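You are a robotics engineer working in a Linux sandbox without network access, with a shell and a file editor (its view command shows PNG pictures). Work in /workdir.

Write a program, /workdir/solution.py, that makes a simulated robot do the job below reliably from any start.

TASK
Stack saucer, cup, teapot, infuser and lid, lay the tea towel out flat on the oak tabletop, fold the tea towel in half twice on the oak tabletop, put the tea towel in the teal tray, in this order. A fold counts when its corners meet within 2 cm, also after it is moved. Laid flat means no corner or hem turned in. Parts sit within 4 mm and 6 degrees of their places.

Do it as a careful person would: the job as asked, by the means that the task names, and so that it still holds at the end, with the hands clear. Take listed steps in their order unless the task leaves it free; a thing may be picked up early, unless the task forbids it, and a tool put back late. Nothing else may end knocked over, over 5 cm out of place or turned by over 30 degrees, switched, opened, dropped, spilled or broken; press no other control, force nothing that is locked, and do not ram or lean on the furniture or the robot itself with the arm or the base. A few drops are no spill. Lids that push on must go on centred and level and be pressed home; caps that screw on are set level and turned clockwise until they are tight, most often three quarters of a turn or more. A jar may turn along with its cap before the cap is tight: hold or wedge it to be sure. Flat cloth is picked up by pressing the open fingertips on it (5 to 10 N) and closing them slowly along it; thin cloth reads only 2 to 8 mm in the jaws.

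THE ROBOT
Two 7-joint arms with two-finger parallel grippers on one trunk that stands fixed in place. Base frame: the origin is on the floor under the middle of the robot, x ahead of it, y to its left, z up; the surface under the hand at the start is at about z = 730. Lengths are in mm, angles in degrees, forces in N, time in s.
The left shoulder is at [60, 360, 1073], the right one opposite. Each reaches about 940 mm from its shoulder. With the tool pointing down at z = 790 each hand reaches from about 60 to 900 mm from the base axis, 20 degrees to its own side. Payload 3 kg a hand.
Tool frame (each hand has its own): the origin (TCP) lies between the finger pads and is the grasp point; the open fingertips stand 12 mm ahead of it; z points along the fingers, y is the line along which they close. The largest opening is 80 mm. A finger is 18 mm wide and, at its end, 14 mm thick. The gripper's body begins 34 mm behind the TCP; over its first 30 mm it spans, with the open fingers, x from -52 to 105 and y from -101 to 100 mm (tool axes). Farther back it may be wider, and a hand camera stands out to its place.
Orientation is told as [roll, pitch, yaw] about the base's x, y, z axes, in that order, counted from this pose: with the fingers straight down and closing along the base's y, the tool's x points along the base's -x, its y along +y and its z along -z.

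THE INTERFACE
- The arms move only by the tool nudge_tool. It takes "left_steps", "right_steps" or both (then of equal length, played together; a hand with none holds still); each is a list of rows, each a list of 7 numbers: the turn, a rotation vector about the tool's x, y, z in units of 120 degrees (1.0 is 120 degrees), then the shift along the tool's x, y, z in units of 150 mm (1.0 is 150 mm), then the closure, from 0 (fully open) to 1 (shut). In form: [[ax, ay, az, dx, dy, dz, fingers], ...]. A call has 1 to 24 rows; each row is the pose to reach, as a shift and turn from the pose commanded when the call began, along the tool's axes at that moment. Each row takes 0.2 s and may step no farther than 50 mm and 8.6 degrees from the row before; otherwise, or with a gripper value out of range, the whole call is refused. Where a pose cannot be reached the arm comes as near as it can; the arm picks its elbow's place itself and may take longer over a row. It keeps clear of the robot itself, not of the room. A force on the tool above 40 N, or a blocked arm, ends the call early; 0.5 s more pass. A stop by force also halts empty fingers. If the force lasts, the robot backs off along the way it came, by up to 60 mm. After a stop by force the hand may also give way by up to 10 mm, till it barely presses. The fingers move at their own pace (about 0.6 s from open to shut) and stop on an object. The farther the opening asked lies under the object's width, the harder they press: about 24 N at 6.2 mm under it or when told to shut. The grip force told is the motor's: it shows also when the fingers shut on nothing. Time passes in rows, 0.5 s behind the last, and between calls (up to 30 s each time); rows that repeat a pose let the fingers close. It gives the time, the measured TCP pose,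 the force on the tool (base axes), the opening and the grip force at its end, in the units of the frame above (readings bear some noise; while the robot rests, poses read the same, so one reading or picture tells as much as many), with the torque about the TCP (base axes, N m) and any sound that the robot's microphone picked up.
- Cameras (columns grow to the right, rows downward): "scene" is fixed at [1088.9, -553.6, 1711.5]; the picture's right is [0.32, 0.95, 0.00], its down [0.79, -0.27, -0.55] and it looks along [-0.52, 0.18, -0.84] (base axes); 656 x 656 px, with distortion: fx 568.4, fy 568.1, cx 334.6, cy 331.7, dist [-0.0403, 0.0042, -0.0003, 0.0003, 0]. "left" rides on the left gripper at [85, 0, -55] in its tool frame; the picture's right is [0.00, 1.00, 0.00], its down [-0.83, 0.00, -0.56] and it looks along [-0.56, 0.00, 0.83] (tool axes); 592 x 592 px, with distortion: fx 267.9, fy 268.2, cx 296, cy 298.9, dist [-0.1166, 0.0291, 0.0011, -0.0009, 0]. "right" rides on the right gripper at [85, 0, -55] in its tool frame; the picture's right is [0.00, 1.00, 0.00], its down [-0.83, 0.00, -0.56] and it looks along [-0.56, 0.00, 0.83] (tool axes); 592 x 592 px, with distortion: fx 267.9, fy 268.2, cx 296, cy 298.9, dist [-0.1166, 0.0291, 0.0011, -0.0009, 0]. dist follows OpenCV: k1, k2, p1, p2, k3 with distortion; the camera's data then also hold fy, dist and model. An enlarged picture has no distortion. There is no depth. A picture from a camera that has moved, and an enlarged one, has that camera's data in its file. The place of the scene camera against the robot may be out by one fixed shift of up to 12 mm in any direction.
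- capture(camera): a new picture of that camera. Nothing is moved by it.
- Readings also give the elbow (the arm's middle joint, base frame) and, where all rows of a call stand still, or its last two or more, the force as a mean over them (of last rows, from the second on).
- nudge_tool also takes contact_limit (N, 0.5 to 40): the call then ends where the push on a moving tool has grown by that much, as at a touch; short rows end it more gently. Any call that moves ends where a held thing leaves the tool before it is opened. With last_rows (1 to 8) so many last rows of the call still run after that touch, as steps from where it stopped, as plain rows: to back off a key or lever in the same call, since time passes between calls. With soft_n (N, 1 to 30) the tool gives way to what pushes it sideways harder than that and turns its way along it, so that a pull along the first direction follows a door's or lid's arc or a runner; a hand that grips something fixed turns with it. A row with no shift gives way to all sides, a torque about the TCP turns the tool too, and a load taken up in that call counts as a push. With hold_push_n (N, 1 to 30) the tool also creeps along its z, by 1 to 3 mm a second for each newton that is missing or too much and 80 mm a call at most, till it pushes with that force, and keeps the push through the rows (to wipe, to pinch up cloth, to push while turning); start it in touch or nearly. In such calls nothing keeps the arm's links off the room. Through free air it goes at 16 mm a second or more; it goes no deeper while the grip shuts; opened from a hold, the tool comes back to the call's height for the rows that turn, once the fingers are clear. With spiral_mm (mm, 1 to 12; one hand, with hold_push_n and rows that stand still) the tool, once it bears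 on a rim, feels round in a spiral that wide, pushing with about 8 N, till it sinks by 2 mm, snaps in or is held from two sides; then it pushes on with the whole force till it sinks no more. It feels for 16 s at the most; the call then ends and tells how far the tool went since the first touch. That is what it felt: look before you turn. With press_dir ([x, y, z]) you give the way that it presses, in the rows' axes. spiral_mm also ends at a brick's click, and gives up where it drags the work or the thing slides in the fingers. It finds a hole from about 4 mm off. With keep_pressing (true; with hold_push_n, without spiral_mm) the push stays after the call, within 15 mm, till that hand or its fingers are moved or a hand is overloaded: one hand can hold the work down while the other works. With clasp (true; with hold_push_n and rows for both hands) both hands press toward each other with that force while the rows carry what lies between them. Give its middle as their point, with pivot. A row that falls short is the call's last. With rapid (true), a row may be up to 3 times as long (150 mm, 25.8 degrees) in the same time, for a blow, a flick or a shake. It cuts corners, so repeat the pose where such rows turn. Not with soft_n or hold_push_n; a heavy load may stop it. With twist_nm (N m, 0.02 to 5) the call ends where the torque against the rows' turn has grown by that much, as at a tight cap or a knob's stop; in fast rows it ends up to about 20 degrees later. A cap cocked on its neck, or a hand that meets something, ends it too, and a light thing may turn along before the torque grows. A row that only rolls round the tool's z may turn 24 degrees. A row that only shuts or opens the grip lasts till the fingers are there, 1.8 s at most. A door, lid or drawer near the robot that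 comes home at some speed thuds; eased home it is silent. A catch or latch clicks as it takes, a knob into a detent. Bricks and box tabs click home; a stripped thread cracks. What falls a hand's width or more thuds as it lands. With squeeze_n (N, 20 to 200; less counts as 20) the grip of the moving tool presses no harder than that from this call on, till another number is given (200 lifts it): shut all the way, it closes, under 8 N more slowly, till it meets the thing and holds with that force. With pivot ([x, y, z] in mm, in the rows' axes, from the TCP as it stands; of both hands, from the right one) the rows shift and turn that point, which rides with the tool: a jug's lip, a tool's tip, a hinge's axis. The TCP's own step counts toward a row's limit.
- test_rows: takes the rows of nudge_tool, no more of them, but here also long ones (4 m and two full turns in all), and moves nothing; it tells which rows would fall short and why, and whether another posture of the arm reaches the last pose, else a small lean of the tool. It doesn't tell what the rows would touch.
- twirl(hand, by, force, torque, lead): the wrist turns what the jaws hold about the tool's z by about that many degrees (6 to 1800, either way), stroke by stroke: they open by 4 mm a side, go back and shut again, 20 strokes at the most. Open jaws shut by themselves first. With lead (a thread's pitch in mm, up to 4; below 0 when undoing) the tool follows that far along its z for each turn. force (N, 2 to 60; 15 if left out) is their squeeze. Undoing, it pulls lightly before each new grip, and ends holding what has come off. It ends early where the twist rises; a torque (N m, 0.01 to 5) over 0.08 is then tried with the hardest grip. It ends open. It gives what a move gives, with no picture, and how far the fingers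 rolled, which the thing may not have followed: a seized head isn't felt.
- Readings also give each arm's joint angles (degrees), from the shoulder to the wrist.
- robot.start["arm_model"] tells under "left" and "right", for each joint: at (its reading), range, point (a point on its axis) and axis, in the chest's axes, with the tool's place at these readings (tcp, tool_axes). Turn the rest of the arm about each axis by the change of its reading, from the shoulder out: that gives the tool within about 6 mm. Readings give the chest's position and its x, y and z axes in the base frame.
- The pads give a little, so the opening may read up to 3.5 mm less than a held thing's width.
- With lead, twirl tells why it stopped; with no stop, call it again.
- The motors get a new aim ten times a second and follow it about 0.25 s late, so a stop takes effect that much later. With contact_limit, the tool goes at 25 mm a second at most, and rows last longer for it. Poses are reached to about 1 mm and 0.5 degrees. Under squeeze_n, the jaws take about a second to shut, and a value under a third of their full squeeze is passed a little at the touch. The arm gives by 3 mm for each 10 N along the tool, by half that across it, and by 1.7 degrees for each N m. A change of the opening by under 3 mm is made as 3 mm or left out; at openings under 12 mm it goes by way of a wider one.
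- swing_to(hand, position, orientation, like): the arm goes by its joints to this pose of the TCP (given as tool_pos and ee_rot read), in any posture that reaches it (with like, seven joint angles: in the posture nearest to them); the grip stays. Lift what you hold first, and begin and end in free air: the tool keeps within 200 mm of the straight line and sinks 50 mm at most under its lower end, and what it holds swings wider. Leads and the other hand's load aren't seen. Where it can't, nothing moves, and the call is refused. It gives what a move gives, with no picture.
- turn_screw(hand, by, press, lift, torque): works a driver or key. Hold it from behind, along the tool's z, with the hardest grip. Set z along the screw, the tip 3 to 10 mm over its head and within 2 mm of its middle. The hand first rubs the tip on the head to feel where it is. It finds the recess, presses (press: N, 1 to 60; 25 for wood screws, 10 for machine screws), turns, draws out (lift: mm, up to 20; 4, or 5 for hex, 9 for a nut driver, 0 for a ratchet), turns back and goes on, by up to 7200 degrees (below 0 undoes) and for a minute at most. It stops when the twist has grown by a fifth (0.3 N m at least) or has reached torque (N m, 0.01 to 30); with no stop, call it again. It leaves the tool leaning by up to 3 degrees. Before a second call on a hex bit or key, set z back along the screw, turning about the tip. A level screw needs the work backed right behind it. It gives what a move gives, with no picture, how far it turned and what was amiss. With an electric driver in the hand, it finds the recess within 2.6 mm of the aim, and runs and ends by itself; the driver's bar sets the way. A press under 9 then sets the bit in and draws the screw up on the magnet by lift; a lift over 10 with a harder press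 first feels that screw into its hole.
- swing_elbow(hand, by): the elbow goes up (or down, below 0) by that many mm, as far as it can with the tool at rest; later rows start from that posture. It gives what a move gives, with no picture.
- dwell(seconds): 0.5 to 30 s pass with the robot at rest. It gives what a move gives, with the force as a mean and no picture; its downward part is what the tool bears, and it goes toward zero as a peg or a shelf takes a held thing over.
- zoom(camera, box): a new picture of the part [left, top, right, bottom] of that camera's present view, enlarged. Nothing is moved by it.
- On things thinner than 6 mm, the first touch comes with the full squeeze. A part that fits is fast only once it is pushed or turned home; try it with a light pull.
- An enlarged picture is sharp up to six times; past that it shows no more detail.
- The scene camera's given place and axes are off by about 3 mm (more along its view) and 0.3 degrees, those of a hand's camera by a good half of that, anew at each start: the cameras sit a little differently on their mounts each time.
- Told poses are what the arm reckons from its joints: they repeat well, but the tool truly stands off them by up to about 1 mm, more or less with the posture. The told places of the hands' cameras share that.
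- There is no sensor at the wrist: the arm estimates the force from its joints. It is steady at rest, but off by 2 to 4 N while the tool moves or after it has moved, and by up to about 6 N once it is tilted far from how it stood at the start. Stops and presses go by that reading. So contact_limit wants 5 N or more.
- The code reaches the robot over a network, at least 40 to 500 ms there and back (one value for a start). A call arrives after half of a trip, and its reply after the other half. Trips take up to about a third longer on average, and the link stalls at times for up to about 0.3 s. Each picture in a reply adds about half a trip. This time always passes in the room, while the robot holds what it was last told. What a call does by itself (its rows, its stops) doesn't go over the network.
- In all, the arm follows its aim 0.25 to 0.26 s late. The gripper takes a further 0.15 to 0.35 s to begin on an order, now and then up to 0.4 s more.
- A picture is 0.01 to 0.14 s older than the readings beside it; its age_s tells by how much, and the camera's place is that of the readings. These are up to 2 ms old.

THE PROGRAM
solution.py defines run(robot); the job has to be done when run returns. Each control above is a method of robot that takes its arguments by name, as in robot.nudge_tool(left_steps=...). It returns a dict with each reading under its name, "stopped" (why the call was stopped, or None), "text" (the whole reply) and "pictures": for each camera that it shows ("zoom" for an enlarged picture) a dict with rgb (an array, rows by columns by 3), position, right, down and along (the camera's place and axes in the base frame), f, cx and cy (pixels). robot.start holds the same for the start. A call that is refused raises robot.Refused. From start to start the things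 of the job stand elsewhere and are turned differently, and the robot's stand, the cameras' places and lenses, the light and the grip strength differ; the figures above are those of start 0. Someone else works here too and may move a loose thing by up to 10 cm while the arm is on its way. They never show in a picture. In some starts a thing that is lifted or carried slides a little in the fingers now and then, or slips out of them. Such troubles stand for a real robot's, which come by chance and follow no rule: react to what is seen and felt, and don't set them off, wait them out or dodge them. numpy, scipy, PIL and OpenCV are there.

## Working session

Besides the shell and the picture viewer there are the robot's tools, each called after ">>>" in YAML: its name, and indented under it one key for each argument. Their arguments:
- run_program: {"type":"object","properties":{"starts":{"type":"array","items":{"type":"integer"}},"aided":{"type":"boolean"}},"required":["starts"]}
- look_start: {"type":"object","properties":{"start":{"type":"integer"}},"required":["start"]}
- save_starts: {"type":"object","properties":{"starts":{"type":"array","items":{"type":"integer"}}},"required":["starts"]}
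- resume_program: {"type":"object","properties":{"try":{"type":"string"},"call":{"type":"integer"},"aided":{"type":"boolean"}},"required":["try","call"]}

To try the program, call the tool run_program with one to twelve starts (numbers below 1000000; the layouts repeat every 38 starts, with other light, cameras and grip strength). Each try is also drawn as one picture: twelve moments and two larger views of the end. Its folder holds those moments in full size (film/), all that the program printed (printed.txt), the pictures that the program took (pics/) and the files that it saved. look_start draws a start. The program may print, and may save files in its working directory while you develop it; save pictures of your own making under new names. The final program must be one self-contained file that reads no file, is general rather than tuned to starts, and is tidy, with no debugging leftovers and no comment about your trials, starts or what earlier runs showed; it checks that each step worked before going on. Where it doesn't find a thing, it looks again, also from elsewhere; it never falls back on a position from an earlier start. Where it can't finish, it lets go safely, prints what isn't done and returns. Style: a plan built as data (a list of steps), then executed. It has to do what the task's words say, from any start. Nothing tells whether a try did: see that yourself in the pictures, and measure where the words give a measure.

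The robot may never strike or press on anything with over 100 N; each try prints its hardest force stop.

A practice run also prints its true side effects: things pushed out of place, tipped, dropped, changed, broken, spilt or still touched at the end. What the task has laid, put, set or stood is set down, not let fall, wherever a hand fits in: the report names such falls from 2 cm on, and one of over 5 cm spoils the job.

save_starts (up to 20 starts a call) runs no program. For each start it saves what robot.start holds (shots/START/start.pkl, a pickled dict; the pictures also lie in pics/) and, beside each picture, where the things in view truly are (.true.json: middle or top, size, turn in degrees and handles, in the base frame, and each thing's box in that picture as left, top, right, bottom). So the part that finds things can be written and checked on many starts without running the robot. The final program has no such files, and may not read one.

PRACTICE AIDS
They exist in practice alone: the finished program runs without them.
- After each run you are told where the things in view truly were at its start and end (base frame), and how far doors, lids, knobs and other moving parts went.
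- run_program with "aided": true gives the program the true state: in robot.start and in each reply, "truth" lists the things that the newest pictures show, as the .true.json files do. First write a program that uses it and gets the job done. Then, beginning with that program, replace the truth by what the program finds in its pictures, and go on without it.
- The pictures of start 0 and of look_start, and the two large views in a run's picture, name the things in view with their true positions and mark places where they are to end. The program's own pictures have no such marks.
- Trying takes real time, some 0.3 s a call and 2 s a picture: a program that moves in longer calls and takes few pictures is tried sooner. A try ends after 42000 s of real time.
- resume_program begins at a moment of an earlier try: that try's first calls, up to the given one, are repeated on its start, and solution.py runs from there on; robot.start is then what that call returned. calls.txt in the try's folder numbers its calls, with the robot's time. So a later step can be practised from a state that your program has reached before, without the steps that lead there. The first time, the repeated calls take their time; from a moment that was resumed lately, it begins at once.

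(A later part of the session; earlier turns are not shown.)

```bash
cd /workdir; cat dev/fold.py; cat dev/main.py; cat dev/hooks.py; cat dev/dev_main.py
```

```text
# ---------------------------------------------------------------- folding

INSET = 21.0
SCOOP_IN = 10.5
INTO_TRAY = ((135.0, 122.0), (85.0, 125.0), (18.0, 100.0), (-43.0, 55.0), (-39.0, 28.0))
PACKET = TOWEL / 2
HEADINGS = np.arange(-180.0, 180.0, 15.0)


def fold_path(low, brush):
    """The crease's way down, as distances from its end and heights. The hems first brush the table, then trail."""
    return ((low + brush + 30.0, low + 30.0), (low + brush + 10.0, low + 7.0), (low + 10.0, low - 12.0),
            (0.45 * low, 0.6 * low), (0.0, 27.0), (-45.0, 35.0))


@dataclass
class Fold:
    """How a fold is made: the grips to try and how far in from each end, the way down, and the size that it gives.

    The half that comes to lie below takes the longer way round the bend at the table. Tools that are tilted toward
    the trailing cloth add a bend the other way, which evens that out.
    """
    grips: tuple
    insets: tuple
    path: tuple
    size: np.ndarray
    tilt: float


FIRST_FOLD = Fold((ONE_LAYER, ONE_LAYER), (INSET, INSET), fold_path(194.0, 55.0), TOWEL / (2, 1) + 4.0, 35.0)
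SECOND_FOLD = Fold((PRESSED, TWO_LAYERS, PRESSED), (INSET + 5.0, INSET - 4.0), fold_path(120.0, 85.0), PACKET[::-1] + 4.0, 35.0)


def off_free_table(job, points, margin):
    """A cost for cloth that lies at these points, near a tray or the table's edge."""
    room = np.minimum(clear_of_trays(job, points), -job.table.outside(TABLE_HALF, points))
    return lacking(room, margin, 3.0) + lacking(job.tray.outside(TRAY_HALF, points), 2.0 * margin, 5.0)


def piece_cost(job, middles, angles, size):
    """The same for whole rectangles of this size, with their first side along the headings."""
    return np.max([off_free_table(job, middles + bearing(angles) * u * size[0] + bearing(angles + 90.0) * v * size[1], 16.0)
                   for u, v in product((-0.5, 0.0, 0.5), repeat=2)], 0)


def creasing_cost(job, middles, angles, length):
    """How badly the hands, back to back, could pinch the ends of lines of this length."""
    costs = []
    for line in (angles, angles + 180.0):
        half, places = bearing(line) * (length / 2 - INSET), at_height(middles, TABLE_Z + 22.0)
        stage = {"left": (places - half, line), "right": (places + half, line + 180.0)}
        costs.append(stage_cost(job, stage, 300.0) + sum(chatter_cost(hand, p - half * side / 3) for side, (hand, (p, _)) in zip((1, -1), stage.items())))
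    return np.minimum(*costs)


def move_towel(job, frame, goal):
    """Slides the towel by its middle from one frame to another, by at most a quarter turn at a time, and looks at it there."""
    turned = wrap(goal.angle - frame.angle)
    if abs(turned) > 100.0:
        halfway = Frame(goal.centre, frame.angle + turned / 2)
        move_towel(job, frame, halfway)
        return move_towel(job, job.outline.box(halfway.angle)[0], goal)
    slide(job, [(0.0, frame.centre, frame.angle + yaw) for yaw in (0.0, 90.0)], goal.centre - frame.centre, turned)
    job.towel, job.crease = goal.centre, goal.angle
    job.outline = see_towel(job, closely=True); miss(job, 'slid')


def check_fold(job, wanted):
    """Checks that the towel's outline is the rectangle that a fold of this size gives."""
    frame, size = job.outline.box(job.crease)
    corners, deepest = job.outline.dents(frame, size)
    note('fold', job.table.local(job.towel), job.table.local(frame.centre), frame.angle - job.table.angle, size, corners, deepest, job.outline.area / wanted.prod(), np.ptp(job.outline.edges_across(frame, 30.0 - size[0] / 2, 15.0)), 'towel'); miss(job, 'fold'); study(job)
    if np.any(np.abs(size - wanted) > (10.0, 15.0)) or max(corners.max(), deepest) > 12.5:
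        raise Failed("the towel's edges do not meet")


def line_options(job, ends):
    """Costs and poses for pinching both ends of a line, at best square to it and with the hands back to back."""
    angle, options = heading(ends[1] - ends[0]), []
    ways = [[(0.3 * skew ** 2, end, angle + skew) for skew in (0.0, -9.0, 9.0, -18.0, 18.0)] for end in ends]
    for order in (ways, ways[::-1]):
        for cost, poses in press_pairs(job, dict(zip(HANDS, order)), TWO_LAYERS.gap):
            facing = sum(np.dot(axes[:, 0], np.mean(ends, 0) - p) > 0.0 for p, axes in poses.values())
            options.append((cost + 15.0 * facing, poses))
    return options


def bring_within_reach(job, reluctance):
    """Slides the towel to where both hands can pinch its middle line, if that is so much easier than where it lies."""
    frame, size = job.outline.box(job.crease)
    middles, angles = job.table.grid(220.0, 140.0, 20.0)[:, :, None], frame.angle + np.arange(-90.0, 91.0, 15.0)
    moving = reluctance + piece_cost(job, middles, angles, size) + norm(middles - frame.centre) / 10.0 + np.abs(angles - frame.angle) / 5.0
    order = np.argsort(moving + creasing_cost(job, middles, angles, size[0]), axis=None)[RANKS[:11]]
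    places = [(0.0, frame)] + [(moving[i, j, k], Frame(middles[i, j, 0], angles[k])) for i, j, k in zip(*np.unravel_index(order, moving.shape))]
    options = []
    for cost, there in places:
        if not options or cost < options[0][0] + 60.0:
            pinches = line_options(job, there.at(np.array([-1.0, 1.0]) * (size[0] / 2 - INSET), 0.0))
            options += [(cost + min(more for more, _ in pinches), there, pinches)] if pinches else []
    for cost, there, pinches in sorted(options, key=lambda option: option[0]):
        with suppress(Stuck):
            reachable(job, sorted(pinches, key=lambda option: option[0])[:3], TWO_LAYERS.gap)
            break
    else:
        raise Failed("no place was found to fold the towel")
    note('within', cost, job.table.local(there.centre), there.angle - job.table.angle, there is frame)
    if there is not frame:
        move_towel(job, frame, there)


def plan_fold(job, way, outlook, tilt):
    """Chooses how the hands, as they stand, lay the fold down; outlook gives the costs of what follows."""
    aim, path = job.rig.aim, way.path
    line = aim["right"][0] - aim["left"][0]
    span = norm(line)
    grid = np.meshgrid(np.arange(-260.0, 201.0, 20.0), np.arange(-160.0, 141.0, 20.0), HEADINGS, (1.0, -1.0))
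    u, v, angle, side = (x.ravel() for x in grid)
    grips = [yaw_of(aim[hand][1]) - heading(line) for hand in HANDS]
    lays = Lays(*job.table.at(u, v).T[:2], job.table.angle + angle, side, *grips)
    turned = np.abs(wrap(lays.angle - heading(line)))
    costs = turned / 6.0 + norm(lays.at(0.0, path[0][0]) - at_height(aim["left"][0] + line / 2, TABLE_Z)) / 25.0
    costs += piece_cost(job, lays.at(0.0, (path[1][0] - 10.0) / 2), lays.angle, (span + 2 * INSET, path[1][0] + 10.0))
    best = np.flatnonzero((costs < 100.0) & (turned < 125.0))
    lays = lays[best]
    stages = lays.stages(span, path)
    costs = costs[best] + sum(stage_cost(job, stages[i], upright, tilt * lays.side)
                              for i, upright in ((0, 50.0), (2, 400.0), (3, 100.0), (4, 150.0), (5, 10.0))) / 2
    for hand in HANDS:
        roll = wrist_roll(hand, *stages[0][hand]) - wrist_roll(hand, aim[hand][0], yaw_of(aim[hand][1]))
        costs += IMPOSSIBLE * (np.abs(roll) > 170.0)
    costs += outlook(lays.at(0.0, way.size[0] / 2 - 20.0), lays.onward())
    lift = raised(job, HANDS, path[0][1] + 5.0)
    return lays[choose(job, "lay the fold down", costs,
                       lambda index: legs_through(job, [lift] + lays[index].stages(span, path), tilt * lays[index].side))]


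def lay_fold(job, poses, lay, tilt, way):
    """Lifts the line that was pinched at these poses, till both halves hang together, and lays them down."""
    lift = {hand: (at_height(p, TABLE_Z + way.path[0][1] + 5.0), yaw) for hand, (p, yaw) in stage_of(poses).items()}
    *stages, tipping = lay.stages(norm(lift["left"][0] - lift["right"][0]), way.path)
    convey(job, [lift] + stages, 28.0, tilt * lay.side); miss(job, 'down', lay.onward())
    release(job, HANDS, 24.0, [tipping])


def plan_tilted_fold(job, way, outlook):
    """The lay and the tilt for a fold, with less of a tilt where the arms leave no room for it."""
    for tilt in (way.tilt, 24.0, 10.0):
        with suppress(Stuck):
            return plan_fold(job, way, outlook, tilt), tilt
    raise Stuck("no way was found to lay the fold down")


def fold(job, way, outlook):
    """Folds the towel on the middle line that runs along job.crease, and checks the outline that this gives.

    Pleats that have not taken every layer, or have doubled, are smoothed out and made again.
    """
    for grip in way.grips:
        frame, size = job.outline.box(job.crease)
        places = (size[0] / 2 - np.array(way.insets)) * (-1.0, 1.0)
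        ends = [frame.at(u, job.outline.edges_across(frame, u * 0.8).mean()) for u in places]
        note('ends', [job.table.local(e) for e in ends], 'towel')
        poses = reachable(job, line_options(job, ends), grip.gap)
        job.go(above(poses, grip.gap))
        lay, tilt = plan_tilted_fold(job, way, outlook)
        note('tilt', tilt)
        if pinch(job, poses, grip):
            break
        miss(job, 'thin')
        smooth(job, HANDS, grip)
        job.outline = see_towel(job, closely=True); miss(job, 'smoothed')
    else:
        raise Failed("the towel's middle line was not gripped")
    miss(job, 'pinched', heading(poses["right"][0] - poses["left"][0]) - 90.0 * lay.side)
    job.crease = float(lay.onward())
    lay_fold(job, poses, lay, tilt, way)
    job.towel = lay.at(0.0, way.size[0] / 2 - 20.0)
    job.outline = see_towel(job, closely=True)
    check_fold(job, way.size)


def fold_across(job):
    """Folds the flat towel so that its short edges meet, at best with its far end on top, since that may curl up."""
    def outlook(middles, creases):
        return np.minimum(creasing_cost(job, middles, creases, PACKET[0]), 80.0) + 10.0 * bearing(creases) @ job.table.u + 10.0

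    job.crease = job.table.angle + 90.0
    bring_within_reach(job, 160.0)
    fold(job, FIRST_FOLD, outlook)


def tray_frame(job):
    """The teal tray's frame, with v pointing to the free part of the table."""
    return Frame(job.tray.centre, job.table.angle + wrap(job.tray.angle - job.table.angle, 180.0))


def tray_hand(job):
    return min(HANDS, key=lambda hand: norm(job.tray.centre - SHOULDER[hand]))


def boarding_cost(job, middles, creases):
    """How badly packets lie for being taken by the crease and drawn into the tray."""
    tray, grips = tray_frame(job), middles + bearing(creases) * (PACKET[1] / 2 - SCOOP_IN)
    along, back, _ = np.moveaxis(tray.local(grips), -1, 0)
    cost = np.minimum(np.abs(wrap(creases - tray.angle + 90.0)) / 2.0, 25.0) + np.hypot(along, back - 170.0) / 15.0
    return cost + lacking(back, 162.0, 3.0) + np.minimum(chatter_cost(tray_hand(job), grips), 90.0) / 3


def fold_again(job):
    """Folds the towel at right angles to its first crease."""
    bring_within_reach(job, 60.0)
    fold(job, SECOND_FOLD, partial(boarding_cost, job))


def board_tray(job, tray):
    """Takes the packet by its last crease and draws it over the rim into the tray. Tells whether it was gripped."""
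    hand, (frame, size) = tray_hand(job), job.outline.box(job.crease)
    places = tray.at(np.arange(-100.0, 101.0, 20.0), 235.0)
    costs = boarding_cost(job, places, tray.angle - 90.0)
    note('boarding', boarding_cost(job, frame.centre, frame.angle), costs.min(), tray.local(frame.centre), wrap(frame.angle - tray.angle + 90.0))
    if boarding_cost(job, frame.centre, frame.angle) > costs.min() + 16.0:
        move_towel(job, frame, Frame(places[np.argmin(costs)], tray.angle - 90.0))
        frame, size = job.outline.box(job.crease)
    grip = frame.at(size[0] / 2 - SCOOP_IN, 0.0)
    along, back, _ = tray.local(grip)
    path = [tray.at(along, max(back - 60.0, 160.0), 120.0)] + [tray.at(0.0, v, h) for v, h in INTO_TRAY]

    def stages_of(poses):
        p, yaw = stage_of(poses)[hand]
        return [{hand: (p + UP * 25.0, yaw)}] + [{hand: (q, yaw + tray.angle - 90.0 - frame.angle)} for q in path]

    options = press_poses(job, hand, [(0.0, grip, frame.angle + 90.0)], SCOOP.gap)
    poses = reachable(job, [(cost + sum(stage_cost(job, x) for x in stages_of(poses)[1:5]), poses) for cost, poses in options], SCOOP.gap)
    gripped = pinch(job, poses, SCOOP)
    miss(job, 'scoop')
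    if gripped:
        convey(job, stages_of(poses), step=20.0); miss(job, 'in')
        job.towel = tray.centre
    release(job, [hand], 26.0)
    return gripped


def put_away(job):
    """Puts the packet in the tray and checks that it lies there as it was folded.

    A crease that gives no grip on all four layers has a loose outer loop, so the corners of that packet do not meet.
    """
    see_tray(job)
    tray = tray_frame(job)
    for _ in range(2):
        if board_tray(job, tray):
            break
        job.outline = see_towel(job, closely=True)
        check_fold(job, SECOND_FOLD.size)
    else:
        raise Failed("the packet was not gripped")
    job.outline = see_towel(job, closely=True)
    frame, size = job.outline.box(tray.angle - 90.0)
    note('tray', tray.local(job.outline.rim).min(0)[:2], tray.local(job.outline.rim).max(0)[:2], size, *job.outline.dents(frame, size), 'towel'); miss(job, 'tray'); study(job)
    if tray.outside(TRAY_HALF, job.outline.rim).max() > 3.0:
        raise Failed("the towel does not lie inside the tray")
    job.crease = tray.angle - 90.0
    check_fold(job, SECOND_FOLD.size)


# ---------------------------------------------------------------- the plan

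@dataclass
class Step:
    """What is to be done, by which action, how often it may be tried, and how many steps to go back if it fails."""
    what: str
    action: object
    tries: int
    back: int = 0


PLAN = [
    Step("find the table and the things on it", survey, 2),
    Step("stand the cup on the saucer", partial(stack, part=CUP, base=SAUCER), 4),
    Step("stand the teapot on the cup", partial(stack, part=TEAPOT, base=CUP), 4),
    Step("put the infuser in the teapot", partial(stack, part=INFUSER, base=TEAPOT), 4),
    Step("put the lid on the infuser", partial(stack, part=LID, base=INFUSER), 4),
    Step("find where the teal tray leaves room", see_tray, 1),
    Step("lay the tea towel out flat", lay_flat, 16),
    Step("fold the tea towel in half", fold_across, 5, back=1),
    Step("fold the tea towel in half again", fold_again, 4, back=2),
    Step("put the tea towel in the teal tray", put_away, 3, back=3),
]


def leave(job):
    """Sets down whatever the hands still hold and takes them clear."""
    for action in (set_down_cloth, lambda job: job.park("left"), lambda job: job.park("right")):
        try:
            action(job)
        except (Failed, job.rig.robot.Refused) as failure:
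            print("While leaving:", failure)


def run(robot):
    job, index, tries = Job(robot), 0, [0] * len(PLAN)
    begin(job)
    while index < len(PLAN) and tries[index] < PLAN[index].tries and go_on(job, PLAN[index]):
        step = PLAN[index]
        tries[index] += 1
        try:
            step.action(job)
            index = again(job, index + 1, tries)
        except Exception as failure:
            note('FAILED', step.what, failure, job.rig.reading['time_s']); crash(failure)
            job.failures.append(failure)
            if isinstance(failure, Lost):
                break
            index -= step.back
    leave(job)
    for step in PLAN[index:]:
        print("Not done:", step.what)

WALL = time.time()
CAP = [46, 58]
CYCLE = [0]
LOOP = True
def begin(job): JOB.append(job); vary()
def go_on(job, step):
    note('STEP', step.what, job.rig.reading['time_s'], int(time.time() - WALL))
    return time.time() - WALL < CAP[step.action is not lay_flat] * 60
def study(job): pass
def jaw(job, hand):
    if 'Mock' not in str(type(job.rig.robot)):
        p, axes = job.rig.pose(hand); job.rig.zoom(hand, p + axes[:, 2] * 4.0 + axes[:, 0] * 10.0, 34.0); note('JAW', NCALL[0])
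def crash(failure):
    if not isinstance(failure, Failed):
        import traceback; log(traceback.format_exc())
def vary(): pass
def again(job, index, tries):
    if index == len(PLAN) and LOOP and START >= 0:
        note('DONE', job.rig.reading['time_s']); CYCLE[0] += 1; vary(); tries[:] = [0] * len(PLAN)
        return 6
    return index

_run = run
def run(robot):
    try: _run(robot)
    except Exception:
        import traceback; log(traceback.format_exc())
```

```bash
cd /workdir; cat dev/towel.py
```

```text
# ---------------------------------------------------------------- finding corners in the air

DIAGONAL = 456.0


def beside(tip, toward, back, up, lean):
    return tip - bearing(toward) * back + UP * up, tool_axes(toward, lean)


def approach(hand, tip):
    """The heading along which a hand can best reach up to a point in the air."""
    swing = np.interp(norm((tip - SHOULDER[hand])[:2]), (350.0, 550.0, 650.0, 750.0), (80.0, 60.0, 42.0, 36.0))
    return azimuth(hand, tip) + (swing if hand == "right" else -swing)


def looking_poses(hand, tip):
    side = 1.0 if hand == "right" else -1.0
    return [beside(tip, approach(hand, tip) + side * swing, 215.0, 110.0, 85.0) for swing in (22.0, 0.0, -22.0)]


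def reaching_poses(tip, toward):
    """Poses that bring the fingers, pointing upward, round a hanging corner from below."""
    return [beside(tip, toward, *place) for place in ((170.0, -30.0, 120.0), (15.0, -40.0, 125.0), (0.0, 20.0, 125.0))]


def legs_to_look(job, hand, tip):
    first, *rest = looking_poses(hand, tip)
    return [{hand: pose} for pose in job.rig.route(hand, job.rig.aim[hand], first, OPEN) + rest]


def hang_up(job, holder, twist):
    """Lifts the towel clear of the table, to where the other hand can reach its lower end. Gives that place."""
    taker, options = other(holder), []
    for u, v, h in product(np.arange(-200.0, -39.0, 40.0), np.arange(-100.0, 261.0, 40.0), (300.0, 345.0, 390.0)):
        tip = job.table.at(u, v, h)
        if pointing_for_reach(holder, tip + UP * DIAGONAL)[1]:
            room = min(arm_room(job, taker, *pose) for pose in reaching_poses(tip, approach(taker, tip))[:2])
            distance = norm((tip - SHOULDER[taker])[:2])
            options.append((norm(tip - job.table.at(-100.0, -20.0, 300.0)) / 10.0 + lacking(room, 60.0, 5.0)
                            + lacking(130.0, abs(distance - 570.0), 20.0), tip))
    options.sort(key=lambda option: option[0])
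    job.rig.raise_elbows(holder)
    for rank in RANKS[RANKS < len(options)]:
        tip = options[rank][1]
        toward = approach(taker, tip)
        stages = [raised(job, [holder], 300.0), {holder: (tip + UP * DIAGONAL, toward + 180.0 + twist)}]
        reaching = [{taker: pose} for pose in reaching_poses(tip, toward)]
        if job.rig.can(legs_through(job, stages) + legs_to_look(job, taker, tip) + reaching):
            note('station', holder, rank, options[rank][0], job.table.local(tip))
            convey(job, stages)
            return tip
    raise Stuck("no place was found to hang the towel")


def find_lowest_corner(job, hand, guess):
    """Looks at the hanging towel from three sides, and again if it ends far from the guess or not plainly in a corner."""
    for last in (False, True):
        legs, views = legs_to_look(job, hand, guess), []
        if not job.rig.can(legs):
            break
        for part in (legs[:-2], legs[-2:-1], legs[-1:]):
            job.rig.play(part + [{hand: ()}])
            views.append(job.rig.capture(hand))
            note('look', 'low')
        tip, is_corner = lowest_point(views, guess)
        note('lowest', tip, 'low', is_corner, 'length', norm(tip - job.rig.aim[other(hand)][0]))
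        if abs(tip[2] - guess[2]) < 110.0 and (is_corner or last):
            return tip, is_corner
        guess = at_height(guess, np.clip(tip[2] - 30.0, guess[2] + 10.0, guess[2] + 170.0))
    raise Failed("the lower end of the hanging towel was not found")


def levelling_legs(job, taker, tip, toward):
    """Legs that swing two hands from one above the other to side by side, with the tools turning downward."""
    holder = other(taker)
    top = job.rig.aim[holder][0]
    span, legs = np.clip(norm(top - tip) - 70.0, 250.0, 370.0), []
    for share in (1 / 3, 2 / 3, 1.0):
        line = bearing(toward) * np.sin(share * np.pi / 2) + UP * np.cos(share * np.pi / 2)
        middle = at_height((top + tip) / 2, np.interp(share, (0, 1), ((top + tip)[2] / 2, tip[2] + 120.0)))
        legs.append(poses_of({taker: (middle - line * span / 2, toward), holder: (middle + line * span / 2, toward + 180.0)}))
        if share < 1.0:
            legs[-1][taker] = beside(middle - line * span / 2, toward, 0.0, 0.0, 125.0 * (1.0 - share))
    return legs


def take_lowest_corner(job, holder, twist):
    """Hangs the towel from one hand and takes its lowest corner with the other. Gives how far down that hung."""
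    rig, taker = job.rig, other(holder)
    tip, is_corner = find_lowest_corner(job, taker, hang_up(job, holder, twist))
    length = norm(tip - rig.aim[holder][0])
    for swing in (0.0, 12.0, -12.0, 24.0, -24.0):
        toward = approach(taker, tip) + swing
        poses, levelling = reaching_poses(tip, toward), levelling_legs(job, taker, tip, toward)
        if min(arm_room(job, taker, *pose) for pose in poses) > 10.0 and rig.can([{taker: pose} for pose in poses] + levelling):
            break
    else:
        raise Failed("the hand does not get to the hanging corner")
    rig.move(taker, *poses[:2])
    rig.move(taker, poses[2], (), (None, None, 0.0), step=22.0)
    note('air', swing, rig.width(taker), 'held', rig.capture(taker))
    if not job.holds(taker):
        rig.move(taker, (None, None, OPEN), *poses[1::-1], looking_poses(taker, tip)[1])
        raise Failed("the hanging corner was not gripped")
    if not rig.play(levelling, step=40.0, persist=3) or not all(map(job.holds, HANDS)):
        raise Failed("the towel slipped out of the fingers")
    note('level', 'held')
    job.cornered = job.cornered | {taker} if is_corner else job.cornered - {taker}
    return length


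def hand_over(job, keeper):
    """Brings both hands close together high above the table and lets one of them go."""
    rig, hand, path = job.rig, other(keeper), ((0.0, 630.0),)
    span = np.clip(norm(rig.aim["left"][0] - rig.aim["right"][0]) - 10.0, 190.0, 250.0)
    lays = lays_over(job, np.arange(-260.0, -19.0, 40.0), np.arange(-100.0, 121.0, 40.0), np.arange(-150.0, -29.0, 20.0), 1.0)
    here = {hand: p for hand, (p, _) in rig.aim.items()}
    costs = sum(norm(p - here[hand]) for hand, (p, _) in lays.stages(span, path)[0].items()) / 30.0
    costs += lacking(-job.table.outside(TABLE_HALF, lays.at(0.0, 0.0)), 100.0)
    try:
        lay = best_lay(job, "hand the towel over", lays, costs, span, path)
    except Stuck:
        release(job, [hand], OPEN)
        job.park(hand)
        return
    convey(job, [raised(job, HANDS, LIFT)] + lay.stages(span, path))
    rig.move(hand, (None, None, OPEN))
    p, yaw = lay.stages(510.0, path)[0][hand]
    rig.move(hand, (p, leant_for_reach(hand, p, yaw)))


# ---------------------------------------------------------------- laying the towel out

SHORT_SPAN = 295.0
LIFT = 200.0
FLAT_AT = -73.0
SPREAD = ((405.0, 425.0), (400.0, 392.0), (280.0, 320.0), (125.0, 180.0), (50.0, 108.0), (15.0, 62.0), (0.0, 40.0))


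@dataclass
class Trail:
    """How two hands trail the towel on the table: how far apart they are, and their way as distances back and heights.

    They first part by so much more, to pull the cloth taut; a hard pull on the bias would leave it askew for good.
    hem gives how deep the cloth hangs at distances from the middle between them, and corner where the corner a
    short edge from a hand then lies, from that middle toward the hand and back.
    """
    span: float
    pull: float
    path: tuple
    hem: tuple
    corner: tuple


BY_DIAGONAL = Trail(438.0, 7.0, ((253.0, 275.0), (245.0, 215.0), (125.0, 150.0), (0.0, 62.0)), ((109.0, 230.0), (222.0, 46.0)), (105.0, 158.0))
BY_LONG_EDGE = Trail(350.0, 32.0, ((290.0, 310.0), (282.0, 245.0), (140.0, 165.0), (0.0, 62.0)), ((200.0, 230.0), (262.0, 0.0)), (180.0, 220.0))


def pinching_cost(job, hand, points, spread):
    """A cost for how badly a hand could pinch at points that may turn out so far from these."""
    return (lacking(spare_reach(hand, at_height(points, TABLE_Z + 14.0)), spread - 15.0)
            + lacking(norm((points - SHOULDER[hand])[..., :2]), spread + 420.0, 12.0)
            + lacking(clear_of_trays(job, points), spread + 45.0, 4.0)
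            + lacking(-job.table.outside(TABLE_HALF, points), spread + 15.0, 4.0)
            + lacking(clear_of_china(job, points), spread + 70.0, 6.0))


class Lays:
    """Ways for both hands to lay the towel down, moving square to the line between them with the cloth trailing.

    Each has the middle between the hands at its end, the heading from the left hand to the right one, and each
    hand's yaw against that line.
    """

    def __init__(self, *fields):
        self.fields = np.broadcast_arrays(*fields)
        self.x, self.y, self.angle, self.side, *self.grips = self.fields

    def __getitem__(self, index):
        return Lays(*(field[index] for field in self.fields))

    def at(self, along, back, h=0.0):
        middle = np.stack([self.x, self.y, np.full_like(self.x, TABLE_Z + h)], -1)
        return middle + bearing(self.angle) * along + bearing(self.angle + 90.0 * self.side) * back

    def onward(self):
        return self.angle - 90.0 * self.side

    def stages(self, span, path):
        return [{hand: (self.at(way * span / 2, back, h), self.angle + grip)
                 for hand, way, grip in zip(HANDS, (-1, 1), self.grips)} for back, h in path]


def lays_over(job, us, vs, angles, side):
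    u, v, angle = (x.ravel() for x in np.meshgrid(us, vs, angles))
    return Lays(*job.table.at(u, v).T[:2], job.table.angle + angle, side, 0.0, 0.0)


def best_lay(job, what, lays, costs, span, path, twisting=None):
    """Chooses among lays with their costs, and with yaws that twist the cloth little more than is asked by hand."""
    aim = job.rig.aim
    line = heading(aim["right"][0] - aim["left"][0])
    asked = [(twisting or {}).get(hand, 0.0) for hand in HANDS]
    reach = sum(lacking(spare_reach(hand, p), -60.0, 20.0)
                for stage in lays.stages(span, path[::3]) for hand, (p, _) in stage.items())
    best = np.argsort(costs + reach)[:120, None, None]
    twists = np.meshgrid(*[np.arange(-90.0, 91.0, 30.0)] * 2)
    lays = Lays(*lays[best].fields[:4], *(yaw_of(aim[hand][1]) - line + x + twist for hand, x, twist in zip(HANDS, asked, twists)))
    stages = lays.stages(span, path)
    costs = costs[best] + sum((twist / 20.0) ** 2 for twist in twists) + sum(stage_cost(job, x) for x in stages) / 3
    for hand, x in zip(HANDS, asked):
        roll = wrist_roll(hand, *stages[0][hand]) - wrist_roll(hand, aim[hand][0], yaw_of(aim[hand][1]))
        costs += IMPOSSIBLE * (np.abs(roll - x) > 190.0)
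    lift = raised(job, HANDS, LIFT)
    return lays[choose(job, what, costs, lambda index: legs_through(job, [lift] + lays[index].stages(span, path)))]


def hang_taut(job, lay, path, longest):
    """Lifts the towel to the start of a path and pulls it taut. Gives how far apart the hands then are."""
    span = norm(job.rig.aim["left"][0] - job.rig.aim["right"][0])
    convey(job, [raised(job, HANDS, LIFT)] + lay.stages(np.clip(span - 15.0, 190.0, longest - 85.0), path[:1]))
    return stretch(job, longest)


def across_line(pinches, line):
    """Ways to pinch, with a cost where the pleat would not run along a line."""
    return [(cost + 12.0 * np.sin(np.radians(yaw - heading(line))) ** 2, point, yaw) for cost, point, yaw in pinches]


def take_two(job, pairs, limit=300.0):
    """Pinches the best of some pairs (cost, tip, tip) with both hands. Tells whether they got to one."""
    options = []
    for cost, *tips in pairs:
        for order in (tips, tips[::-1]):
            line = order[1].point - order[0].point
            ways = {hand: across_line(tip.pinches, line) for hand, tip in zip(HANDS, order)}
            turned = lacking(70.0, abs(wrap(heading(line) - job.table.angle + 90.0)), 4.0)
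            lifted = crowding(*(arm_balls(hand, tip.point + UP * LIFT, -UP, heading(line)) for hand, tip in zip(HANDS, order)))
            options += [(cost + more + turned + lifted, poses) for more, poses in press_pairs(job, ways, NIP.gap)]
    try:
        poses = reachable(job, [option for option in options if option[0] < limit], NIP.gap)
    except Failed:
        return False
    job.respread += 1
    if not pinch(job, poses, NIP):
        raise Failed("the towel was not gripped by both hands")
    return True


def take_anywhere(job, outline):
    """Pinches the towel with one hand, at best on a square corner far from its middle."""
    ways = [(cost + abs(tip.angle - 90.0) / 6.0 + (240.0 - norm(tip.point - outline.middle)) / 4.0, point, yaw)
            for tip in outline.tips() for cost, point, yaw in tip.pinches]
    ways += [(110.0, outline.middle, yaw) for yaw in (0.0, 60.0, 120.0)]
    if not pinch(job, reachable(job, [x for hand in HANDS for x in press_poses(job, hand, ways, NIP.gap)], NIP.gap), NIP):
        raise Failed("the towel was not gripped")


def next_corner(lays, trail, keeper, back=None):
    """Where the corner a short edge from the keeper's lies, once the towel has been trailed."""
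    return lays.at(trail.corner[0] * (1.0 if keeper == "right" else -1.0), back or trail.corner[1])


def lifting_cost(job, stage):
    """The cost of a stage once the hands have risen from it with the towel."""
    return stage_cost(job, {hand: (at_height(p, TABLE_Z + LIFT), yaw) for hand, (p, yaw) in stage.items()})


def edge_cost(job, keeper, held, yaw, corner, spread):
    """The cost of pinching a corner while the keeper holds the one next to it, and of lifting both."""
    hand, line = other(keeper), heading(held - corner)
    stages = [{hand: (at_height(corner, TABLE_Z + 14.0), line + half_turn), keeper: (held, yaw)} for half_turn in (0.0, 180.0)]
    return pinching_cost(job, hand, corner, spread) + np.min([stage_cost(job, x) + lifting_cost(job, x) for x in stages], 0) / 2


def plan_trailing(job, trail, trusted):
    """The hand that had best keep its corner, preferably a trusted one, and the ways with their costs to trail the towel.

    Which flap comes out on top changes with the keeper and with the way of trailing, so a choice that has failed is
    not made again at once.
    """
    grid = np.meshgrid(np.arange(-220.0, 161.0, 20.0), np.arange(-180.0, 141.0, 20.0), np.arange(-135.0, -44.0, 15.0), (1.0, -1.0))
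    u, v, angle, side = (x.ravel() for x in grid)
    every = Lays(*job.table.at(u, v).T[:2], job.table.angle + angle, side, 0.0, 180.0)
    plans = []
    for keeper in HANDS:
        touchdown = next_corner(every, trail, keeper, trail.path[1][0] + 15.0)
        costs = lacking(np.minimum(-job.table.outside(TABLE_HALF, touchdown), clear_of_trays(job, touchdown)), 50.0, 4.0)
        costs += np.abs(angle + 90.0) / 10.0 + 60.0 * (keeper not in trusted)
        costs += 70.0 * (trail is BY_DIAGONAL and winding(keeper, side) == job.winding)
        for (back, h), along in product(trail.path, np.linspace(-230.0, 230.0, 9)):
            hem = every.at(along, back, h - min(h, np.interp(abs(along), *trail.hem)))
            costs += lacking(clear_of_china(job, hem), 45.0, 5.0)
< truncated lines 296-344 >
...0) + norm(places - p) / 8.0 + drawn / 5.0
    costs += lacking(norm(away), edge - 55.0) + lacking(norm(places - p), 70.0, 5.0)
    index = choose(job, "make room at the towel's corner", costs, lambda index: legs_through(job, [candidate(index, costs.shape, stage)]))
    convey(job, [candidate(index, costs.shape, stage)], step=25.0)
    return corners[index]


def free_corners(job, held, places):
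    """The corners that lie free near places, given by the lengths of their edges to a held one: (cost, edge, tip)."""
    tips, found = Outline([job.look(np.mean(list(places.values()), 0), 370.0)], job.table).tips(), []
    note('tips', [job.table.local(x) for x in places.values()], [(job.table.local(tip.point)[:2].astype(int), int(tip.angle), int(min(tip.free, 999))) for tip in tips], 'towel')
    for (edge, place), tip in product(places.items(), tips):
        off = norm(tip.point - place)
        if edge - 130.0 < norm(tip.point - held) < edge + 5.0 and off < 110.0 and abs(tip.angle - 95.0) < 28.0 and tip.free > 57.0:
            found.append((off / 5.0 + abs(tip.angle - 95.0) + lacking(tip.free, 85.0, 2.5) + (edge - TOWEL[1]) / 2.5, edge, tip))
    return sorted(found, key=lambda option: option[0])


def take_next_corner(job, keeper, places):
    """Lets the other hand go and pinches with it a corner next to the keeper's. Gives the length of that edge."""
    hand, grip, cramped = other(keeper), NIP, False
    for _ in range(4):
        lean_away(job, keeper, places[min(places)])
        release(job, [hand] if job.rig.gap[hand] < OPEN else [])
        held = at_height(job.rig.aim[keeper][0], TABLE_Z)
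        corners, options = free_corners(job, held, places), []
        if not corners:
            raise Failed("the towel's next corner did not show")
        for doubt, edge, tip in corners:
            ways = across_line(tip.pinches, tip.point - held) * bool(clear_of_trays(job, tip.point) > 0.0)
            for cost, poses in press_poses(job, hand, ways, grip.gap):
                cost += lifting_cost(job, stage_of({keeper: job.rig.aim[keeper], **poses})) / 2
                options += [(cost + doubt, poses)] * bool(cramped or cost < 110.0)
        try:
            poses = reachable(job, options, grip.gap)
        except Failed:
            _, edge, tip = corners[0]
            places, cramped = {edge: make_room(job, keeper, tip.point, edge)}, True
            continue
        _, edge, tip = min(corners, key=lambda corner: norm(corner[2].point - poses[hand][0]))
        if pinch(job, poses, grip):
            return edge
        places, grip = {edge: tip.point}, WIDE_NIP
    raise Failed("the towel's next corner was not gripped")


def lane(job):
    """The line between the trays, as a place along the table's v, that the towel is best laid along and folded on."""
    vs = np.arange(-120.0, 120.0, 4.0)
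    lines = job.table.at(np.linspace(-270.0, 120.0, 14), vs[:, None])
    room = clear_of_trays(job, lines).min(1)
    costs = lacking(room, TOWEL[1] / 2 + 45.0, 20.0) + lacking(room, TOWEL[1] / 2 + 10.0, 1.0)
    costs += creasing_cost(job, job.table.at(FLAT_AT, vs), np.full_like(vs, job.table.angle + 90.0), TOWEL[1]) / 4.0
    return vs[np.argmin(costs)]


def spread(job, keeper=None):
    """Draws the towel by the two held corners onto the table, and lets them drop just past its near edge.

    If it does not come out in its full width, a corner that was taken in the air may be twisted: it is turned.
    """
    middle = lane(job)
    lays = lays_over(job, np.arange(-342.0, -279.0, 12.0), middle + np.arange(-48.0, 25.0, 12.0), -90.0, 1.0)
    u, v, _ = job.table.local(lays.at(0.0, 0.0)).T
    costs = np.abs(u + 318.0) / 2.0 + np.abs(v - middle) / 2.0
    costs += lacking(clear_of_trays(job, job.table.at(-100.0, v)), TOWEL[1] / 2 + 10.0, 3.0)
    for twist in (0.0, -150.0, 300.0) if keeper else (0.0,):
        lay = best_lay(job, "spread the towel", lays, costs, 235.0, SPREAD, {keeper: twist * job.winding})
        span = hang_taut(job, lay, SPREAD, SHORT_SPAN + 10.0)
        if span > SHORT_SPAN:
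            raise Failed("the hands did not have a short edge of the towel")
        note('edge', 'held', keeper, twist * job.winding, [int(wrap(g)) for g in lay.grips])
        convey(job, lay.stages(span - 6.0, SPREAD), step=30.0)
        job.towel = lay.at(0.0, 200.0)
        width = scene_width(job, Frame(lay.at(0.0, 275.0), job.table.angle))
        note('share', width, 'towel')
        if width > TOWEL[1] - 35.0:
            break
        convey(job, lay.stages(span - 6.0, SPREAD[2::-1]))
        if width < 60.0:
            break
    if width <= TOWEL[1] - 35.0:
        raise Failed("the towel did not open on the table")
    job.winding = 0.0
    apart = lay.stages(span + 60.0, ((-8.0, 48.0),))
    clear = all(job.clearance(*pose, 50.0, job.posts()) > 15.0 for pose in poses_of(apart[0]).values())
    release(job, HANDS, 50.0, apart * clear)


def slide(job, ways, shift, turned=0.0):
    """Presses on the cloth in one of some ways (a cost, the middle, the yaw) and slides it, turning as well."""
    posts, options = job.posts(), []
    for hand in HANDS:
        for cost, poses in press_poses(job, hand, ways, OPEN):
            p, axes = poses[hand]
            final = turn(UP, turned) @ axes
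            if abs(wrist_roll(hand, p + shift, yaw_of(final)) - wrist_roll(hand, p, yaw_of(axes)) - turned) < 120.0:
                options.append((cost + pressing_cost(job, hand, p + shift, final, OPEN, posts), poses))
    poses = reachable(job, options, OPEN)
    (hand, (_, axes)), = poses.items()
    press(job, poses, OPEN, 6.5)
    job.rig.move(hand, (job.rig.aim[hand][0] + shift, turn(UP, turned) @ axes), (), step=13.0, swing=7.0,
                 hold_push_n=6.5, press_dir=[float(x) for x in -axes[2]])
    release(job, [hand], OPEN)


def draw_onto_table(job):
    """Draws the towel by its far end until the near end has come up over the table's edge."""
    outline = see_towel(job)
    note('laid', outline, 'towel')
    u, v, _ = job.table.local(outline.rim).T
    if u.max() < -170.0:
        raise Failed("too little of the towel lay on the table")
    middles = [np.mean([v[band].min(), v[band].max()]) if band.any() else 0.0
               for band in (np.abs(u - u.max() + 60.0) < 30.0, np.abs(u + 240.0) < 20.0)]
    end = np.median(u[(u > u.max() - 90.0) & (np.abs(v - middles[0]) < 60.0) | (u == u.max())])
    skew = np.clip(np.degrees(np.arctan2(middles[0] - middles[1], max(end + 180.0, 150.0))), -10.0, 10.0)
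    point = job.table.at(end - 20.0, middles[0])
    goal = job.table.at(FLAT_AT + TOWEL[0] / 2 - 20.0, np.clip(lane(job), middles[0] - 25.0, middles[0] + 25.0))
    note('draw', skew, job.table.local(point), job.table.local(goal))
    slide(job, [(0.0, point, job.table.angle + skew)], goal - point, -skew)
    job.towel = goal - job.table.u * 180.0


def set_down_cloth(job):
    """Opens the hands, after laying whatever cloth they hold on the free part of the table."""
    holders = sorted((hand for hand in HANDS if job.holds(hand)), key=lambda hand: spare_reach(hand, job.table.at(-100.0, 0.0, 50.0)))
    release(job, [hand for hand in HANDS if hand not in holders[-1:] and job.rig.gap[hand] < OPEN], OPEN)
    for hand in holders[-1:]:
        with suppress(Stuck):
            job.park(other(hand))
        ends = job.table.grid(200.0, 120.0, 20.0)[:, :, None]
        yaws = yaw_of(job.rig.aim[hand][1]) + np.array([0.0, -60.0, 60.0])
        stages = [{hand: (ends + job.table.u * u + UP * h, yaws)} for u, h in ((160.0, 470.0), (150.0, 330.0), (0.0, 35.0))]
        costs = sum(stage_cost(job, stage) for stage in stages) + norm(ends - job.table.at(-150.0, -20.0)) / 5.0
        costs += lacking(clear_of_china(job, ends), 130.0) + lacking(-job.table.outside(TABLE_HALF, ends), 80.0)
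        lift = raised(job, [hand], 300.0)

        def legs_of(index):
            return legs_through(job, [lift] + [candidate(index, costs.shape, stage) for stage in stages])

        with suppress(Failed):
            job.rig.play(legs_of(choose(job, "set the towel down", costs, legs_of)), step=35.0, persist=4)
        job.towel = at_height(job.rig.aim[hand][0], TABLE_Z) + job.table.u * 80.0
        release(job, [hand], OPEN)


def short_edges(outline):
    """Pairs of square corners, with costs, that lie a short edge apart on a towel that is mostly open."""
    pairs = []
    for a, b in combinations(outline.tips(), 2):
        flaws = abs(norm(a.point - b.point) - TOWEL[1]), abs(a.angle - 90.0), abs(b.angle - 90.0)
        depth = abs(np.cross(unit(a.point - b.point), outline.middle - a.point)[2])
        if outline.area > 0.65 * TOWEL.prod() and flaws[0] < 40.0 and max(flaws[1:]) < 22.0 and depth > 145.0:
            pairs.append((sum(flaws) / 2.0, a, b))
    return pairs


def leave_diagonal(job, keeper, lays, costs):
    """From both hands on a diagonal, gets to a short edge, by way of a long one if the other corner lies covered.

    Gives the hand that still has a corner which was taken in the air, if any.
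    """
    lay = lay_trailing(job, BY_DIAGONAL, keeper, lays, costs)
    job.winding = winding(keeper, lay.side)
    places = {edge: next_corner(lay, BY_DIAGONAL, hand) for edge, hand in zip(TOWEL, (other(keeper), keeper))}
    if take_next_corner(job, keeper, places) == TOWEL[1]:
        return keeper
    second, lays, costs = plan_trailing(job, BY_LONG_EDGE, {other(keeper)})
    lay = lay_trailing(job, BY_LONG_EDGE, second, lays, costs)
    take_next_corner(job, second, {TOWEL[1]: next_corner(lay, BY_LONG_EDGE, second)})
    return keeper if second == keeper else None


def take_short_edge(job):
    """From the towel in one hand or both, gets to both holding the ends of a short edge. Gives what leave_diagonal gives."""
    holder = max((hand for hand in HANDS if job.holds(hand)), key=lambda hand: hand in job.cornered)
    for count in range(4):
        taker = other(holder)
        if job.holds(taker):
            hand_over(job, holder)
        else:
            release(job, [taker] if job.rig.gap[taker] < OPEN else [], OPEN)
            job.park(taker)
        if job.rig.twisted(taker):
            job.park(taker)
        length, holder = take_lowest_corner(job, holder, (-70.0, 0.0, 70.0)[job.rounds % 3]), taker
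        if length > 410.0 - 10.0 * count:
            keeper, lays, costs = plan_trailing(job, BY_DIAGONAL, job.cornered)
            if keeper in job.cornered or count:
                return leave_diagonal(job, keeper, lays, costs)
    raise Failed("the towel did not hang open")


def far_edge(job, outline):
    """The same for the far end of a towel that is nearly flat. Spread by that end, it is turned over."""
    frame, size = outline.box(job.table.angle)
    tips = []
    for side in (-1.0, 1.0):
        point = outline.rim[np.argmin(norm(outline.rim - frame.at(size[0] / 2, side * size[1] / 2)))]
        middle = point - frame.u * 30.0 - frame.v * side * 14.0
        tips.append(Tip(point, 90.0, [(abs(skew) / 3.0, middle, frame.angle + 90.0 + skew) for skew in np.arange(-40.0, 41.0, 20.0)]))
    nearly_flat = outline.area > 0.8 * TOWEL.prod() and size[0] > size[1] and norm(tips[0].point - tips[1].point) > 215.0
    return [(0.0, *tips)] * bool(nearly_flat)


def take_far_edge(job):
    """Pinches the far corners of a towel that is nearly flat, after sliding it nearer if they are out of reach."""
    pairs, (frame, _) = far_edge(job, job.outline), job.outline.box(job.table.angle)
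    u, v, _ = job.table.local(frame.centre)
    if not pairs or u < FLAT_AT - 40.0:
        return take_two(job, pairs)
    if take_two(job, pairs, 90.0):
        return True
    job.towel = job.table.at(FLAT_AT - 65.0, np.clip(0.0, v - 25.0, v + 25.0))
    slide(job, [(x / 5.0, frame.at(x - 100.0, 0.0), frame.angle) for x in (0.0, 50.0, 100.0)], job.towel - frame.centre)
    job.outline = see_towel(job)
    return take_two(job, far_edge(job, job.outline))


def open_out(job):
    """One round of getting a short edge into the hands and spreading the towel by it."""
    job.rounds, keeper = job.rounds + 1, None
    if len(job.free_hands()) < 2:
        keeper = take_short_edge(job)
    elif not (job.respread < 2 and take_far_edge(job) or job.respread == 0 and take_two(job, short_edges(job.outline))):
        job.respread = 0
        take_anywhere(job, job.outline)
        keeper = take_short_edge(job)
    spread(job, keeper)
    draw_onto_table(job)


def stroke_out(job, corner, inward, depth):
    """Strokes a corner that is turned up so far outward with shut fingers, and presses it down."""
    start, stroke = corner + inward * (2.0 * depth + 35.0), -inward * (depth + 35.0)
    posts, ways = job.posts(), [(0.0, start, heading(inward) + yaw) for yaw in (0.0, 90.0)]
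    poses = reachable(job, [(cost + pressing_cost(job, hand, poses[hand][0] + stroke, poses[hand][1], 0.0, posts), poses)
                            for hand in HANDS for cost, poses in press_poses(job, hand, ways, 0.0)], 0.0)
    (hand, (p, _)), = poses.items()
    touch_down(job, poses, 0.0)
    job.rig.move(hand, (p + UP * 3.5,), (p + UP * 3.5 + stroke,), step=10.0)
    bear(job, poses, 9.0)
    release(job, [hand], 0.0)


def lies_flat(job, strokes=2):
    """Looks from right above and tells whether the towel lies flat on the tabletop, after stroking out small flaws at corners."""
    job.outline = see_towel(job, closely=True)
    frame, size = job.outline.box(job.table.angle)
    (corners, deepest), blunt = job.outline.dents(frame, size), job.outline.bluntness(frame, size)
    note('flat', job.table.local(frame.centre), frame.angle - job.table.angle, size, corners, deepest, blunt, 'towel')
    on_top = job.table.outside(TABLE_HALF, job.outline.rim).max() < 6.0 and clear_of_trays(job, job.outline.rim).min() > -6.0
    if not on_top or np.any(size < TOWEL - 6.0) or corners.max() > 40.0:
        return False
    flaws = np.flatnonzero((blunt > 12.0) | (corners > 18.0))
    if not (strokes and len(flaws)):
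        return not len(flaws) and deepest < 13.0
    for i in flaws:
        signs = np.array(list(product((-1.0, 1.0), repeat=2))[i])
        with suppress(Stuck):
            stroke_out(job, frame.at(*signs * size / 2), unit(frame.centre - frame.at(*signs)), corners[i] + 3.0); miss(job, 'stroked')
    return lies_flat(job, strokes - 1)


def lay_flat(job):
    """Opens the towel out once, from however it lies or hangs, and checks it."""
    stuck = sum(isinstance(failure, Stuck) for failure in job.failures[-2:]) == 2
    if stuck or len(job.failures) > 3 or job.crease is not None:
        job.crease = None
        set_down_cloth(job)
    if len(job.free_hands()) == 2:
        job.failures.clear()
        release(job, [hand for hand in HANDS if job.rig.gap[hand] < OPEN], OPEN)
        job.outline = job.outline or see_towel(job)
    open_out(job)
    if not lies_flat(job):
        raise Failed("a corner or hem of the towel is turned in")
```

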